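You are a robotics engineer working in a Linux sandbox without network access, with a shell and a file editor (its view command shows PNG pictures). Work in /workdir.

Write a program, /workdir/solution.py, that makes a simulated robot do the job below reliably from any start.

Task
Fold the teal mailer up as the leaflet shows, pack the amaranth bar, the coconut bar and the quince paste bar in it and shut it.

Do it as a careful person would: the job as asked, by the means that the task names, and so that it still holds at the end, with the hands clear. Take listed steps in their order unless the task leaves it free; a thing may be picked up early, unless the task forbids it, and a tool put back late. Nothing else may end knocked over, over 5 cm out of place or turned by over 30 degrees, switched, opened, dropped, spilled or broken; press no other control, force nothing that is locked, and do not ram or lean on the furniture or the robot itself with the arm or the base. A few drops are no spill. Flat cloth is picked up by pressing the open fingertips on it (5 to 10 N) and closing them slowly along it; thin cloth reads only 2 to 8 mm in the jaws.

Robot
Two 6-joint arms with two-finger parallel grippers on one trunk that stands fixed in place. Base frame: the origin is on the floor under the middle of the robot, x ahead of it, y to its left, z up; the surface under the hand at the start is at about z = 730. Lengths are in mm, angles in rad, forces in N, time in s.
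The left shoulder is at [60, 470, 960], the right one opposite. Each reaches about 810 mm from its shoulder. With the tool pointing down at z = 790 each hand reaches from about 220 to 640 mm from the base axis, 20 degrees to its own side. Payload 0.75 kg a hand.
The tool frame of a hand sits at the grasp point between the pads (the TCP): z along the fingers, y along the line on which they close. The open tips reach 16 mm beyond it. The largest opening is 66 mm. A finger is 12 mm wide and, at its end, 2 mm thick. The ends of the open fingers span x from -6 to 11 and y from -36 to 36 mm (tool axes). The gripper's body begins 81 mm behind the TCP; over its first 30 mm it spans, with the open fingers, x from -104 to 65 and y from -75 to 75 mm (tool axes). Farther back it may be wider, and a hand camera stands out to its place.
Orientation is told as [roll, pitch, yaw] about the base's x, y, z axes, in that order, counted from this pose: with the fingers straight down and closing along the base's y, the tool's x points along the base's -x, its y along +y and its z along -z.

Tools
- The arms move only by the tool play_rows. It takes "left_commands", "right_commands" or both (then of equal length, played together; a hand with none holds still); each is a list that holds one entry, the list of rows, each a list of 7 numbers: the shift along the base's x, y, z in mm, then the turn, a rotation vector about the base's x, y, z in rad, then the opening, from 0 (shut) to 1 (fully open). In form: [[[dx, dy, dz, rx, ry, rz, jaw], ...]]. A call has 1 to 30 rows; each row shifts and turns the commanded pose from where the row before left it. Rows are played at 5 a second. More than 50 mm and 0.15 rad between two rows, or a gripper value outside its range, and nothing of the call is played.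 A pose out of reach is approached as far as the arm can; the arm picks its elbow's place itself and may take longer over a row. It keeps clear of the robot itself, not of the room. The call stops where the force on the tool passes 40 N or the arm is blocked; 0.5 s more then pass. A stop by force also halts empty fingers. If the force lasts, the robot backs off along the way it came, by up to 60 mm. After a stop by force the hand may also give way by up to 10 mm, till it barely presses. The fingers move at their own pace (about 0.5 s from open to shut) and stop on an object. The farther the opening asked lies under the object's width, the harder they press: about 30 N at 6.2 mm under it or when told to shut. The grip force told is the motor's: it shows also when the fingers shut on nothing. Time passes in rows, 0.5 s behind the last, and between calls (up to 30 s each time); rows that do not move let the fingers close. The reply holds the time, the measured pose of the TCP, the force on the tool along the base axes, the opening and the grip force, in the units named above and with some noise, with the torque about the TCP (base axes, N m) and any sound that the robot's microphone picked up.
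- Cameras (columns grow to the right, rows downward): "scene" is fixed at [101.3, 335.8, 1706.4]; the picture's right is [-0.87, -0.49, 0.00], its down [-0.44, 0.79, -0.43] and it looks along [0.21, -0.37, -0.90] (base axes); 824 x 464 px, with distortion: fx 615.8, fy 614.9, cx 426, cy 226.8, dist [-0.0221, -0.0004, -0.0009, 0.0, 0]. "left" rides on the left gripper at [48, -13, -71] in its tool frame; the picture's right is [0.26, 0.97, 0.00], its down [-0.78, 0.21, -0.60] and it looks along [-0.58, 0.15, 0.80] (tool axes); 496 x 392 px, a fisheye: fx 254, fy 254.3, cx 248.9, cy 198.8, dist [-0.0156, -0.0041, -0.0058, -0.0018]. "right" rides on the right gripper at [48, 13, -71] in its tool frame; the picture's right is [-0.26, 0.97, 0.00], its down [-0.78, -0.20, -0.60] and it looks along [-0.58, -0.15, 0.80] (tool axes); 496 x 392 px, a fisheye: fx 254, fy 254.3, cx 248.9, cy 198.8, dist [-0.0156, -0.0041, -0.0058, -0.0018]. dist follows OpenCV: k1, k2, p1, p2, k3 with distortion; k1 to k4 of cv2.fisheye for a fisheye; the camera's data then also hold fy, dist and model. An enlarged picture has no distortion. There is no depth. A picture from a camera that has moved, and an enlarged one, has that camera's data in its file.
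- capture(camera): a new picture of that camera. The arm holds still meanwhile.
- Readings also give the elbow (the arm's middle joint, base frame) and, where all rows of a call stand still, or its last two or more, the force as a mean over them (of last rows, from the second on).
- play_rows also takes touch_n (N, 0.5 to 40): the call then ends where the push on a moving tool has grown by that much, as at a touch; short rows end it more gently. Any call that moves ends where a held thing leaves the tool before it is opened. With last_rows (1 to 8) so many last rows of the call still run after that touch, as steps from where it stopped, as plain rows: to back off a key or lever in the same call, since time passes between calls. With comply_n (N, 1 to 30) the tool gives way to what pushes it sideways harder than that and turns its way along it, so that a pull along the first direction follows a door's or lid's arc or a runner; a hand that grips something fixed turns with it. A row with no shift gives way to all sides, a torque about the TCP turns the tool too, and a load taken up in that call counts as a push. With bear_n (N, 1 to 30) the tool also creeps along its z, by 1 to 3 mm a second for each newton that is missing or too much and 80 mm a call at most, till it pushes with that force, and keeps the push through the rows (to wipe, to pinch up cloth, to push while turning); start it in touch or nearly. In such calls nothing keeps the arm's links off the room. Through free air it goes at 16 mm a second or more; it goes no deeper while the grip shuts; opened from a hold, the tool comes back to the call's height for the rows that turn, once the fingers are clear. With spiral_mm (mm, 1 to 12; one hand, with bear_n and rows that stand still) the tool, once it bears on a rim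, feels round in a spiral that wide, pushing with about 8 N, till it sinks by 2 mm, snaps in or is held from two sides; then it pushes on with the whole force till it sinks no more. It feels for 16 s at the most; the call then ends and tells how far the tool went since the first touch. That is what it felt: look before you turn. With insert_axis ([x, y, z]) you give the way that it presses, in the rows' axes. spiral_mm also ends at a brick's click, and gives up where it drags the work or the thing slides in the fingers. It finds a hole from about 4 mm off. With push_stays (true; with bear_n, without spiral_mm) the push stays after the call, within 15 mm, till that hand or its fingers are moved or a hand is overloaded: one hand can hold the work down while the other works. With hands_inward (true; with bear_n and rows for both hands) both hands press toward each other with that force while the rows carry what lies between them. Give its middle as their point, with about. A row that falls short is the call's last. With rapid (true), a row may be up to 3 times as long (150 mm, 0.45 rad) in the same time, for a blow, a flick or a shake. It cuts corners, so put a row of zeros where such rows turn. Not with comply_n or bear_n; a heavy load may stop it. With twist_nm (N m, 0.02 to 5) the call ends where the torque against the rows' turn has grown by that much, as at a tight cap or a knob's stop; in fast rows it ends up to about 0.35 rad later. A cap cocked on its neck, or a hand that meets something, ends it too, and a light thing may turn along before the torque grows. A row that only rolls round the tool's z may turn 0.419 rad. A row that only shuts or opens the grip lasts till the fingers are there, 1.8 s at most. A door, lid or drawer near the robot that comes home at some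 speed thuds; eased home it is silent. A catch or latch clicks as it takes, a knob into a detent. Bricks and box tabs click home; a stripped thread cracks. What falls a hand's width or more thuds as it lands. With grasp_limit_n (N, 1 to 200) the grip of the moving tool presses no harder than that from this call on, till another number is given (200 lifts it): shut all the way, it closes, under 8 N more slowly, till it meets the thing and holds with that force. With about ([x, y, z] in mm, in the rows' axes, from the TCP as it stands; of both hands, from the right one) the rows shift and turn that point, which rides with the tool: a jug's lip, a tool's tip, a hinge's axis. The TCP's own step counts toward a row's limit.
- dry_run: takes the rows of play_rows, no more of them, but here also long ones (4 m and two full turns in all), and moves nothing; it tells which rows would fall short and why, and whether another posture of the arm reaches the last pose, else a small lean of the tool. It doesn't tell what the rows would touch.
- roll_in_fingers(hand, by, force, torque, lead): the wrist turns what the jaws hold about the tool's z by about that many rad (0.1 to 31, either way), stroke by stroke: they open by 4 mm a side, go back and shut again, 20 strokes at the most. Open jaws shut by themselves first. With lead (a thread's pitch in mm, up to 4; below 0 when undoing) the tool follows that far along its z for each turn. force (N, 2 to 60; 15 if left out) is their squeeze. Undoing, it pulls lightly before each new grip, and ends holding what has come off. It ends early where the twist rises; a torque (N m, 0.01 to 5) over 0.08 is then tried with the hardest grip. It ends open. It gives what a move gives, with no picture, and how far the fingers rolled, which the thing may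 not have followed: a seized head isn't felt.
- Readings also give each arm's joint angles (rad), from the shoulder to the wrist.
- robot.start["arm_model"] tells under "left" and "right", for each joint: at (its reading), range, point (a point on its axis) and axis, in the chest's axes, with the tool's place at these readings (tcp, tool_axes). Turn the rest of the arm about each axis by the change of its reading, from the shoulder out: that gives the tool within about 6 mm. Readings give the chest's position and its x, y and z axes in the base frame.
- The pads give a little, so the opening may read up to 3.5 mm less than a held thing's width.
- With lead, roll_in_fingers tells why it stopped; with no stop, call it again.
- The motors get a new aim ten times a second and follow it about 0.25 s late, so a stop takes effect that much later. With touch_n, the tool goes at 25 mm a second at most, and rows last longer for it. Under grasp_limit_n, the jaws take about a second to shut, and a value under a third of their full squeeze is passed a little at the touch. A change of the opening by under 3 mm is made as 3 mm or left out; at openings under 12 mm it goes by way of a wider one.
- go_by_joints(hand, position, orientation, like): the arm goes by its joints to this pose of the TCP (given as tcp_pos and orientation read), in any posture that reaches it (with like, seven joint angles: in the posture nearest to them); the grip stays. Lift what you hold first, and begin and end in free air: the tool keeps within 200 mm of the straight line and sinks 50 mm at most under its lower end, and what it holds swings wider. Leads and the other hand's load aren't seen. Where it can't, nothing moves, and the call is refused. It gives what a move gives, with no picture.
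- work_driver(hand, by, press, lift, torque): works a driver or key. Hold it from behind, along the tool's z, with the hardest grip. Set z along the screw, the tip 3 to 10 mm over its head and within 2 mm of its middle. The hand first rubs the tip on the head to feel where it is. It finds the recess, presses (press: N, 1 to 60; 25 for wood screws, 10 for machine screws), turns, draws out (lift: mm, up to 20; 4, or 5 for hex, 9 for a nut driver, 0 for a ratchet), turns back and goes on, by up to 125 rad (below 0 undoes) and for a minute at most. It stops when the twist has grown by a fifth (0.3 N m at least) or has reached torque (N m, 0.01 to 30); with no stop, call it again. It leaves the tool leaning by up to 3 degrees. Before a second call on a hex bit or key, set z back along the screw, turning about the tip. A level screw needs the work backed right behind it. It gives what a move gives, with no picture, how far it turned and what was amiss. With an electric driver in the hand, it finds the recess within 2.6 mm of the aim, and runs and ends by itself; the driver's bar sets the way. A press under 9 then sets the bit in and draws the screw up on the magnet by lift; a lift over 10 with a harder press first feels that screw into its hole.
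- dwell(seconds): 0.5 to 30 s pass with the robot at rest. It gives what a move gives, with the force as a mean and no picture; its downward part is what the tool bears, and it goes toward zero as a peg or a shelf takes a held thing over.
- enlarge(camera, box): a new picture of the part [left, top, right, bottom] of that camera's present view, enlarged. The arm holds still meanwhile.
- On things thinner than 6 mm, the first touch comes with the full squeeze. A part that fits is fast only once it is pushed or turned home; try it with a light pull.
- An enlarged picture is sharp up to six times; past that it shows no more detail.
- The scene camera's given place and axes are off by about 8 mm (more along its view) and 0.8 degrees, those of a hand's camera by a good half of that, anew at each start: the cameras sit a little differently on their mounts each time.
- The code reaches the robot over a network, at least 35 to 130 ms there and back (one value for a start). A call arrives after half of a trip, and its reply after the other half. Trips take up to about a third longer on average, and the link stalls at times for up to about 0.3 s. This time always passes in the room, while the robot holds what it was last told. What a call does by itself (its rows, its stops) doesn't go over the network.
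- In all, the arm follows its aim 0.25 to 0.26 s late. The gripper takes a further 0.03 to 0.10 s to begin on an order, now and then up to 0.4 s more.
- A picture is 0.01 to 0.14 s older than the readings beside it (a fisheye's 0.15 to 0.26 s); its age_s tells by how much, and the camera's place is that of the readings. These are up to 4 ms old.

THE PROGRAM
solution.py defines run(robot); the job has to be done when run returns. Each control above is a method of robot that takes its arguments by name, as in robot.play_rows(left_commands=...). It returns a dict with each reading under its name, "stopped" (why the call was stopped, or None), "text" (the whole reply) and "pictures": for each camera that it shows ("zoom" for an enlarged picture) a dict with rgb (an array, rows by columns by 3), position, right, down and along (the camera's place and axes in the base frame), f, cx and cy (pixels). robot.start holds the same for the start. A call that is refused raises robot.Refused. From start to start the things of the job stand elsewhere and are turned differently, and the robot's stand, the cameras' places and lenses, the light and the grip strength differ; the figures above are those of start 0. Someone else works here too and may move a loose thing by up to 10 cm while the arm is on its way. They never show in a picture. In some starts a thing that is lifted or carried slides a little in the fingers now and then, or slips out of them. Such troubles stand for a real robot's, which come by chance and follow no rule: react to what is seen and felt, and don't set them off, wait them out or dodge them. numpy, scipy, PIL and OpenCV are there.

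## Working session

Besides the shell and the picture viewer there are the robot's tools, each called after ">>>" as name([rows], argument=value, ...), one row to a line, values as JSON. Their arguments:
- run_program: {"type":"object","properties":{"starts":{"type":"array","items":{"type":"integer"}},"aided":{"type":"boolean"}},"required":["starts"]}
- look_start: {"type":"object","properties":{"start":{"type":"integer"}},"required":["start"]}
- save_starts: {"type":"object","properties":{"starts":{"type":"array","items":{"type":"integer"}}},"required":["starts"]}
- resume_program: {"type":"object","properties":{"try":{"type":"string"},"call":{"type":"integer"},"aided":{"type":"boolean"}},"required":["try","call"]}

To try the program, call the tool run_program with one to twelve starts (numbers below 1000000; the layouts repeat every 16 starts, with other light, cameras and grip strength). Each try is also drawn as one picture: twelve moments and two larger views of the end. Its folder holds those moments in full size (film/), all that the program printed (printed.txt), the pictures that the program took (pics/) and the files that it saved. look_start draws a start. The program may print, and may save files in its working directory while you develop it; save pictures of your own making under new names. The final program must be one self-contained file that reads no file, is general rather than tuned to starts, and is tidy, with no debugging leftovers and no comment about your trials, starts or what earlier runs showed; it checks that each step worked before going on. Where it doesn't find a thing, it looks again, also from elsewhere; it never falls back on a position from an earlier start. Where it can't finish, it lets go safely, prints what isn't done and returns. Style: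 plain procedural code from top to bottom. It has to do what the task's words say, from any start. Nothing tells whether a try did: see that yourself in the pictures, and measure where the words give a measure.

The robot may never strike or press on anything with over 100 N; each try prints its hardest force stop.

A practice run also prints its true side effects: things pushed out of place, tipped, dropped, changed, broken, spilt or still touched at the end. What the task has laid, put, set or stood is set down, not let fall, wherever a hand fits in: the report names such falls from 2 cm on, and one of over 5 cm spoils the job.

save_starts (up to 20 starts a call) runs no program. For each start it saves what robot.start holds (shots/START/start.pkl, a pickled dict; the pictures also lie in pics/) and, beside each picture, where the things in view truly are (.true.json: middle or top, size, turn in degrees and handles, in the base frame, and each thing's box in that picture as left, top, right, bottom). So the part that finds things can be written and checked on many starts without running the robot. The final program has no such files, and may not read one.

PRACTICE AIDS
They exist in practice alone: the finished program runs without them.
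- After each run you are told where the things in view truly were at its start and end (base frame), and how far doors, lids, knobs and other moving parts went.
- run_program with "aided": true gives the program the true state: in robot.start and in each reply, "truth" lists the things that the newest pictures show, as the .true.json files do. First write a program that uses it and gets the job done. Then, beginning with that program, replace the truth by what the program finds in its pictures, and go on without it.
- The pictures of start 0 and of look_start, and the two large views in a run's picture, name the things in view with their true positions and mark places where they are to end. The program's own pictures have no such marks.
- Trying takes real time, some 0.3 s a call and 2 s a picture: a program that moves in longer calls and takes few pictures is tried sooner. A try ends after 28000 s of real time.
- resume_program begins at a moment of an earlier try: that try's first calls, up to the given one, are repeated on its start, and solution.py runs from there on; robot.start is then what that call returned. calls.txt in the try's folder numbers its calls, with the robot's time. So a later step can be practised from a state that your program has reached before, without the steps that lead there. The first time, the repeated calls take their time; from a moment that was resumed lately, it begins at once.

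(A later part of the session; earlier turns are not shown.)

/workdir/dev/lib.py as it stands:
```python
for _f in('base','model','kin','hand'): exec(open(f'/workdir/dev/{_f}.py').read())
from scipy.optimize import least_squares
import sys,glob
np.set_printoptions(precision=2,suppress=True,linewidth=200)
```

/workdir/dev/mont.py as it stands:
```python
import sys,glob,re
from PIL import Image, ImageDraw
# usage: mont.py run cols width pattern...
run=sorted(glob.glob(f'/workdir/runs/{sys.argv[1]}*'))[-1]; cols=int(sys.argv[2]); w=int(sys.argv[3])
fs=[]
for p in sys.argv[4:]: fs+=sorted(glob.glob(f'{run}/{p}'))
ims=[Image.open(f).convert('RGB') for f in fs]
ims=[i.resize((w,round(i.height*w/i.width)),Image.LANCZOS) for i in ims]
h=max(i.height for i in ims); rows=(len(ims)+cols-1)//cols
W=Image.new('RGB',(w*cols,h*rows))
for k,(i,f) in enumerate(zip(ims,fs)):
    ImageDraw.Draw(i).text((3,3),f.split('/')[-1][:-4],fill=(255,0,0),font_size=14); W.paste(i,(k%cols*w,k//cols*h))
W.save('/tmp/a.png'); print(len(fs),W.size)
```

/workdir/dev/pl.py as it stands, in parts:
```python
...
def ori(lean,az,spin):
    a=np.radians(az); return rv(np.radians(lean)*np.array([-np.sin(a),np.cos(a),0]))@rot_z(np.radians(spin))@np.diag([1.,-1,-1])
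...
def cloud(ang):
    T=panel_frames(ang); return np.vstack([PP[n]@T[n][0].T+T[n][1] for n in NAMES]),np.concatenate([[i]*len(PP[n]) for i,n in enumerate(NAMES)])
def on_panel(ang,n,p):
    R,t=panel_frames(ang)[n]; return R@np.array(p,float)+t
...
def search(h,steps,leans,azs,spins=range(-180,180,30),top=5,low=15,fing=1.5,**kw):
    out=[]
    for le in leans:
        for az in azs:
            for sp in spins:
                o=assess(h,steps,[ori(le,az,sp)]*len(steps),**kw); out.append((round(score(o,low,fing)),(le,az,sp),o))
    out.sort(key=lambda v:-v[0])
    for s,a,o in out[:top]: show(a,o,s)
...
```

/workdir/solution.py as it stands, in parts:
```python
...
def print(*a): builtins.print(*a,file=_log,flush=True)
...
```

View /tmp/a.png

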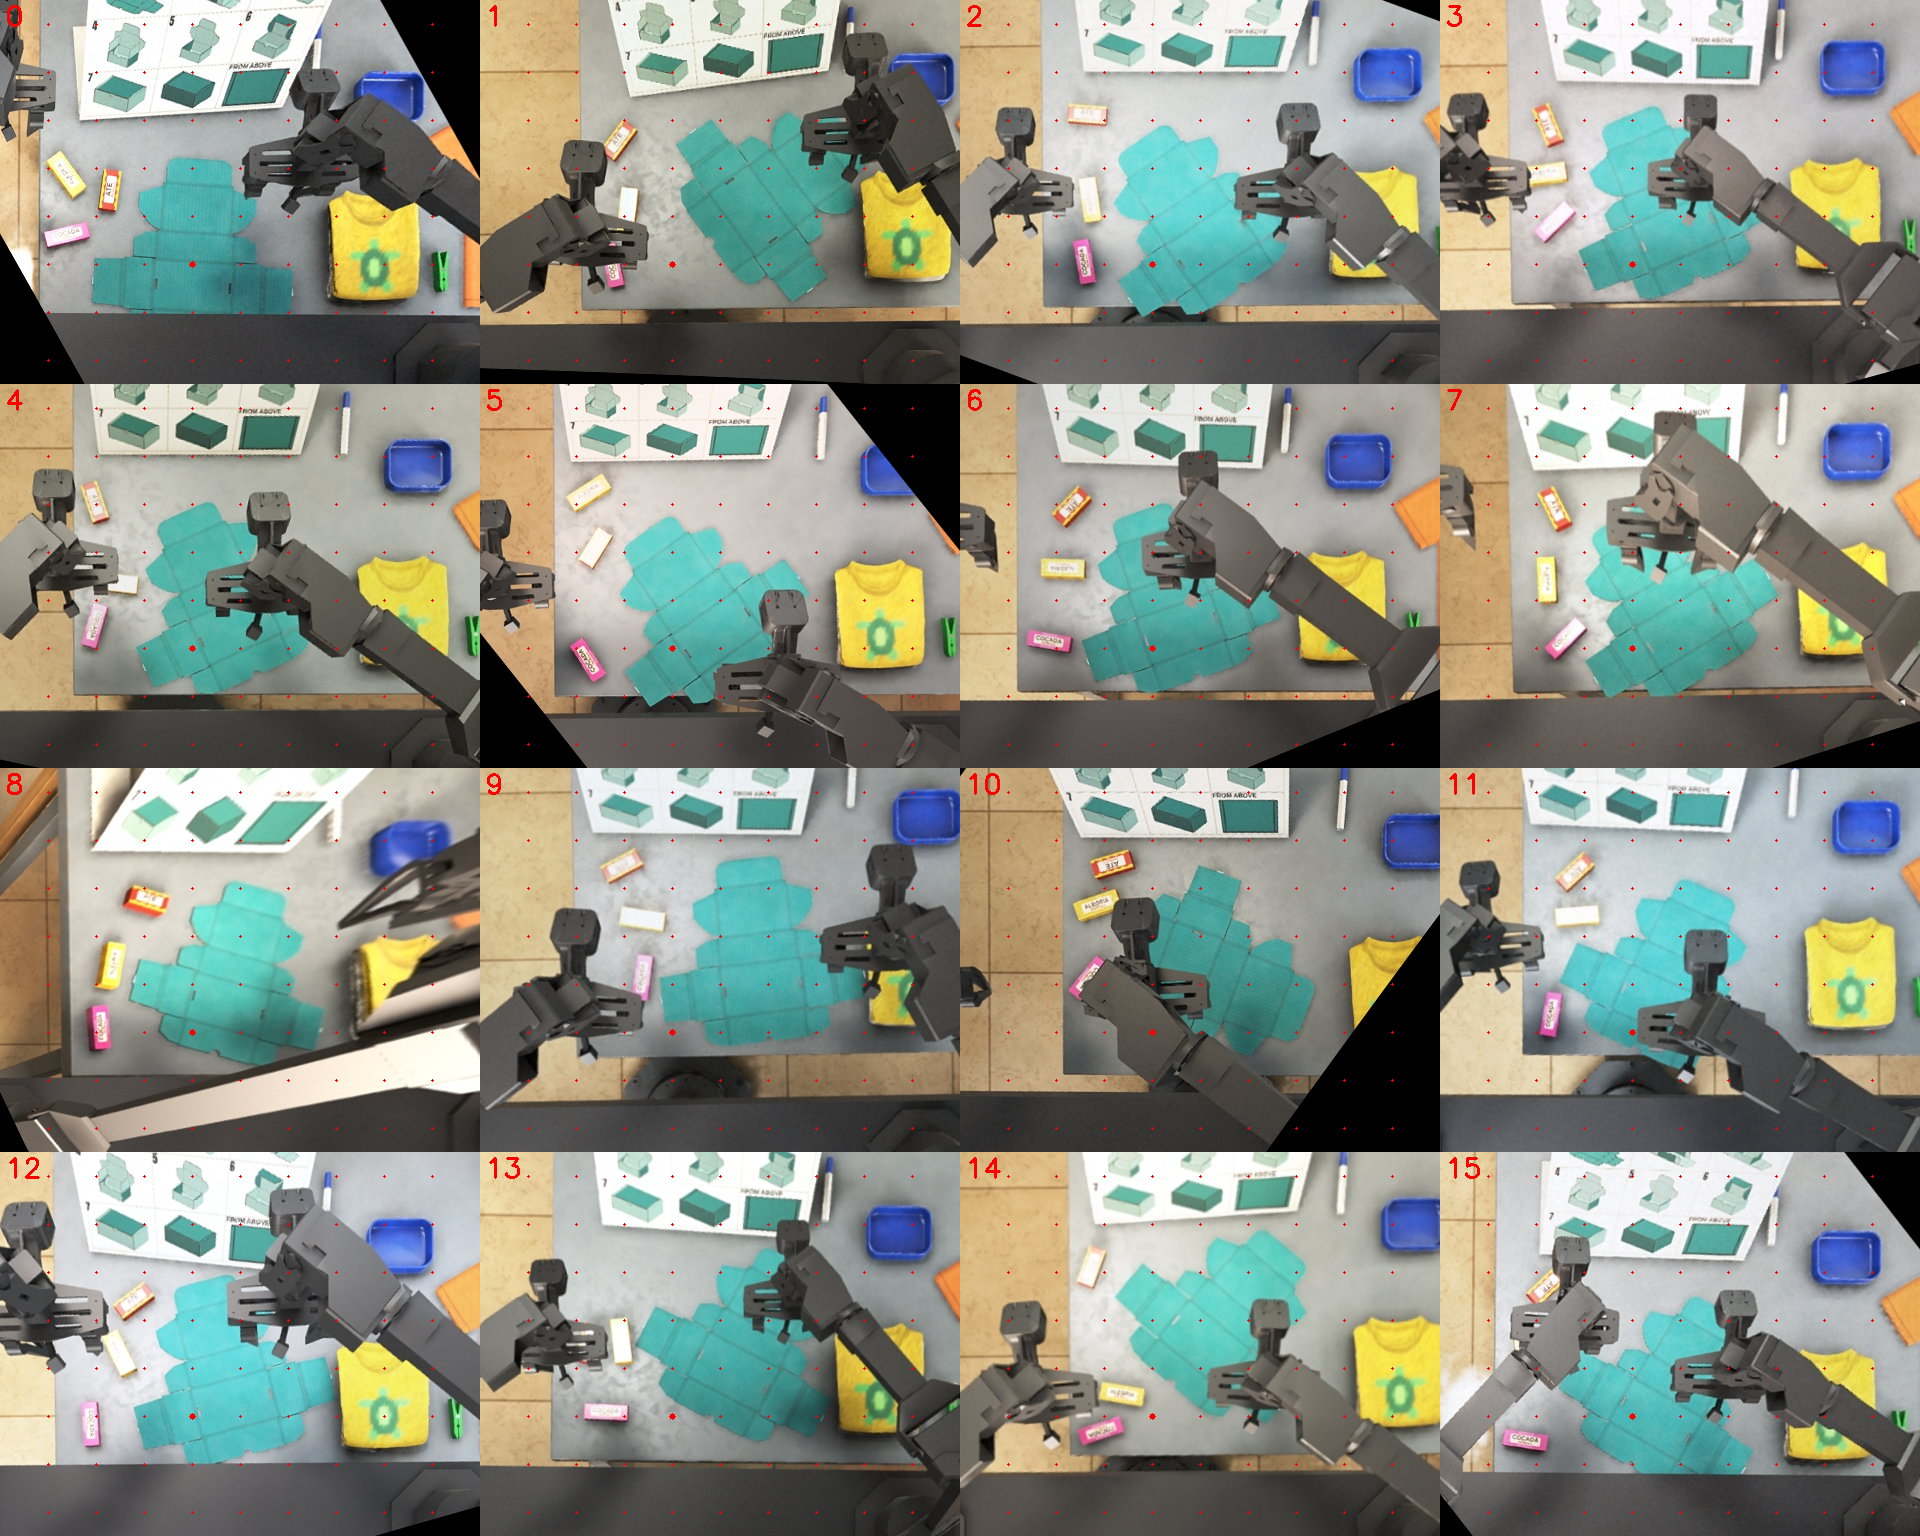

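```bash
cd /workdir/dev; cat > p2.py <<'E'
exec(open('/workdir/dev/pl.py').read())
flat=cloud({}); C1=(310,-55); C2=(385,-55)
print('hold lid'); search('left',[([0,150,2],flat,0,['lid'])],(25,35,45),(180,200,220),c=C1,top=4)
hold=('left',[0,150,2],ori(35,200,-90),0)
print('tuck carry')
st=[([20,268,0],flat,0,['tuck'])]+[(on_panel({'tuck':a},'tuck',[20,264,0]),cloud({'tuck':a}),0,['tuck']) for a in(30,60)]
search('right',st,(10,20,30),(-30,0,30,60),c=C1,other=hold,top=8)
print('back sweep 1'); hold=('left',[-120,0,2],ori(25,180,-90),0)
def bs(a,off=6): A={'back':a,'tuck':25}; return on_panel(A,'tuck',[55,245,-off]),cloud(A),0,['tuck']
search('right',[bs(a) for a in(0,30,60,100)],(35,45,55,65),(-30,-15,0,15,30),c=C1,other=hold,low=15)
W={'back':45,'tuck':25}
print('hold for front'); search('left',[([0,10,2],cloud(W),0,['base'])],(25,35,45),(170,185,200),c=C2,top=5)
hold=('left',[0,10,2],ori(35,185,-90),0)
print('front carry')
st=[([30,-117,0],cloud(W),0,['front'])]+[(on_panel({**W,'front':a},'front',[30,-112,0]),cloud({**W,'front':a}),0,['front']) for a in(30,60)]
search('right',st,(10,20,30),(-90,-60,-30,0),c=C2,other=hold,top=8)
print('back sweep 2'); hold=('left',[-175,0,2],ori(25,180,-90),0)
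def bs(a,p,n,off=5): A={'back':a,'tuck':25,'front':25}; return on_panel(A,n,[*p,-off]),cloud(A),0,[n]
for p,n in(([55,245],'tuck'),([55,205],'lid'),([50,160],'lid')):
  search('right',[bs(a,p,n) for a in(45,70,100,130,160)],(35,45,55,65),(-15,0,15,30,45),c=C2,other=hold,low=45,top=3)
print('front sweep'); W={'back':90,'tuck':25}
def fs(a,x): A={**W,'front':a}; return on_panel(A,'front',[x,-97,-5]),cloud(A),0,['front']
for x in (0,40): search('right',[fs(a,x) for a in(25,60,100,130,165)],(25,35,45,55),(-90,-70,-50,-30),c=C2,other=hold,low=15,top=4)
E
time python3 p2.py
```

```text
hold lid
33 (25, 220, 90) body=51(rail/bearL@0) fing=26(back@0) floor=53 plat=122 q5=0.72 reach=38 q6=2.2 q4=0 hand=99 deep=-1
32 (25, 220, -30) body=49(rail/bearL@0) fing=27(back@0) floor=51 plat=146 q5=0.72 reach=37 q6=2.0 q4=0 hand=99 deep=0
31 (25, 220, -60) body=50(rail/back@0) fing=27(back@0) floor=51 plat=149 q5=0.73 reach=36 q6=1.5 q4=0 hand=99 deep=0
31 (25, 220, 120) body=49(rail/back@0) fing=25(back@0) floor=51 plat=125 q5=0.73 reach=36 q6=1.7 q4=0 hand=99 deep=0
tuck carry
24 (30, -30, -150) body=39(rail/wingR@0) fing=40(lid@0) floor=40 plat=238 q5=0.61 reach=51 q6=1.4 q4=0.4 hand=34 deep=-1
16 (20, -30, -150) body=58(rail/wingR@0) fing=44(lid@0) floor=58 plat=259 q5=0.89 reach=21 q6=1.6 q4=0.2 hand=29 deep=-1
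16 (30, -30, -180) body=48(rail/wingR@0) fing=39(lid@0) floor=40 plat=251 q5=0.61 reach=52 q6=1.9 q4=0.4 hand=26 deep=-2
9 (20, -30, -120) body=58(rail/wingR@0) fing=44(lid@0) floor=59 plat=261 q5=0.9 reach=19 q6=1.1 q4=0.2 hand=19 deep=-1
9 (20, -30, -60) body=63(cube/wingR@0) fing=45(lid@0) floor=64 plat=260 q5=0.91 reach=18 q6=0 q4=0.2 hand=19 deep=-2
9 (30, 0, 60) body=53(rail/wingR@0) fing=46(lid@0) floor=41 plat=251 q5=0.99 reach=14 q6=2.3 q4=0.5 hand=21 deep=-1
9 (30, 0, 150) body=59(housing/wingR@0) fing=46(lid@0) floor=40 plat=285 q5=0.98 reach=14 q6=2.4 q4=0.5 hand=36 deep=-2
8 (30, -30, -120) body=40(rail/wingR@0) fing=39(lid@0) floor=41 plat=241 q5=0.62 reach=49 q6=0.9 q4=0.4 hand=18 deep=-2
back sweep 1
46 (35, 0, -30) body=59(cube/wingR@0) fing=29(lid@0) floor=51 plat=118 q5=0.72 reach=53 q6=1.0 q4=0.7 hand=99 deep=-4
41 (35, 0, 0) body=64(cube/wingR@0) fing=30(lid@1) floor=46 plat=117 q5=0.72 reach=55 q6=1.5 q4=0.7 hand=99 deep=-4
38 (35, 0, 30) body=59(rail/wingR@0) fing=29(lid@0) floor=43 plat=118 q5=0.72 reach=57 q6=2.1 q4=0.7 hand=99 deep=-4
36 (35, 0, -60) body=63(cube/wingR@0) fing=28(lid@0) floor=41 plat=120 q5=0.73 reach=53 q6=0.5 q4=0.7 hand=99 deep=-4
35 (35, 0, -90) body=71(rail/wingR@0) fing=28(lid@0) floor=40 plat=118 q5=0.72 reach=53 q6=0.3 q4=0.7 hand=99 deep=-3
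hold for front
46 (25, 185, 150) body=46(rail/lid@0) fing=34(back@0) floor=54 plat=127 q5=0.71 reach=60 q6=1.4 q4=0.3 hand=99 deep=-1
43 (25, 185, 120) body=43(cube/back@0) fing=34(back@0) floor=52 plat=93 q5=0.71 reach=62 q6=1.9 q4=0.3 hand=99 deep=0
37 (25, 200, -150) body=45(rail/lid@0) fing=35(back@0) floor=56 plat=118 q5=0.62 reach=68 q6=0.2 q4=0.2 hand=99 deep=-1
37 (25, 200, -120) body=45(rail/bearL@0) fing=33(back@0) floor=58 plat=121 q5=0.62 reach=68 q6=0.3 q4=0.2 hand=99 deep=0
36 (25, 200, -180) body=46(rail/lid@0) fing=36(back@0) floor=53 plat=121 q5=0.61 reach=68 q6=0.7 q4=0.2 hand=99 deep=0
front carry
17 (10, -60, -120) body=86(rail/front@1) fing=41(fearR@0) floor=76 plat=17 q5=0.55 reach=99 q6=1.8 q4=0.2 hand=27 deep=0
14 (10, -30, -120) body=81(rail/fearR@0) fing=39(fearR@0) floor=76 plat=24 q5=0.5 reach=99 q6=1.6 q4=0 hand=24 deep=-1
13 (10, -90, -120) body=90(cube/front@1) fing=42(fearR@0) floor=77 plat=14 q5=0.67 reach=99 q6=1.9 q4=0.3 hand=23 deep=0
11 (10, 0, -180) body=83(rail/base@0) fing=38(fearR@0) floor=85 plat=11 q5=0.53 reach=99 q6=2.5 q4=0.2 hand=24 deep=-1
11 (10, 0, -30) body=78(rail/fearR@0) fing=39(fearR@0) floor=77 plat=12 q5=0.55 reach=99 q6=0.2 q4=0.2 hand=21 deep=0
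11 (20, 0, -90) body=58(rail/fearR@0) fing=35(fearR@0) floor=59 plat=26 q5=0.36 reach=99 q6=0.6 q4=0.6 hand=36 deep=0
11 (20, 0, -30) body=65(rail/fearR@0) fing=33(fearR@0) floor=64 plat=12 q5=0.36 reach=99 q6=0.6 q4=0.6 hand=24 deep=0
11 (20, 0, 0) body=62(cube/fearR@0) fing=36(fearR@0) floor=61 plat=11 q5=0.36 reach=99 q6=1.1 q4=0.6 hand=32 deep=-1
back sweep 2
18 (45, 0, -120) body=69(motor/wingR@4) fing=26(lid@4) floor=65 plat=18 q5=0.55 reach=53 q6=0.6 q4=2.0 hand=99 deep=-4
17 (45, 0, -30) body=49(rail/wingR@4) fing=28(lid@4) floor=81 plat=17 q5=0.54 reach=52 q6=2.1 q4=1.9 hand=99 deep=-4
15 (55, 0, -30) body=40(rail/wingR@4) fing=26(lid@4) floor=63 plat=15 q5=0.72 reach=64 q6=2.3 q4=2.1 hand=99 deep=-4
4 (45, 15, -180) body=43(cube/tuck@0) fing=-3(tuck@0) floor=51 plat=53 q5=0.73 reach=36 q6=1.7 q4=1.4 hand=99 deep=-3
4 (45, 15, 0) body=46(rail/tuck@0) fing=-3(tuck@0) floor=78 plat=54 q5=0.73 reach=34 q6=2.1 q4=1.4 hand=99 deep=-3
4 (55, 15, 0) body=37(cube/wingR@4) fing=-3(tuck@0) floor=59 plat=56 q5=0.89 reach=37 q6=2.3 q4=1.6 hand=99 deep=-4
-1 (35, 15, -180) body=5(cube/tuck@1) fing=-6(wingR@0) floor=64 plat=92 q5=0.67 reach=59 q6=1.7 q4=1.0 hand=99 deep=-6
-1 (35, 15, 0) body=12(rail/tuck@1) fing=-6(wingR@0) floor=80 plat=93 q5=0.67 reach=56 q6=1.7 q4=1.0 hand=99 deep=-5
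-2 (35, -15, 0) body=12(rail/tuck@2) fing=-7(tuck@2) floor=76 plat=62 q5=0.29 reach=99 q6=2.2 q4=1.5 hand=99 deep=-7
front sweep
2 (25, -50, -150) body=16(housing/wingR@4) fing=14(base@4) floor=64 plat=2 q5=0.3 reach=99 q6=2.8 q4=0.7 hand=99 deep=-3
0 (25, -90, -120) body=0(housing/tuck@4) fing=13(base@4) floor=72 plat=12 q5=0.72 reach=99 q6=2.3 q4=0.7 hand=72 deep=-2
0 (25, -90, -60) body=0(housing/tuck@4) fing=13(base@4) floor=66 plat=3 q5=0.73 reach=99 q6=1.2 q4=0.6 hand=76 deep=-3
0 (25, -50, -30) body=14(housing/tuck@4) fing=13(base@4) floor=66 plat=0 q5=0.32 reach=99 q6=0.7 q4=0.6 hand=81 deep=-3
9 (25, -70, -120) body=9(housing/wingR@4) fing=13(base@4) floor=68 plat=16 q5=0.42 reach=99 q6=2.4 q4=0.8 hand=99 deep=-3
8 (25, -90, -120) body=8(housing/tuck@4) fing=13(base@4) floor=72 plat=12 q5=0.63 reach=99 q6=2.3 q4=0.7 hand=99 deep=-4
1 (25, -90, -60) body=1(housing/tuck@4) fing=13(base@4) floor=66 plat=3 q5=0.64 reach=99 q6=1.3 q4=0.7 hand=99 deep=-4
-1 (25, -50, -30) body=14(housing/tuck@4) fing=13(base@4) floor=66 plat=0 q5=0.24 reach=99 q6=0.8 q4=0.8 hand=99 deep=-4
real	0m30.673s
user	0m28.092s
sys	0m2.410s
```

```bash
cd /workdir; python3 dev/mont.py 013 2 824 'pics/043_left.png' 'pics/029_right.png' 'pics/078_zoom.png' 'pics/085_zoom.png'
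```

```text
4 (1648, 1302)
```

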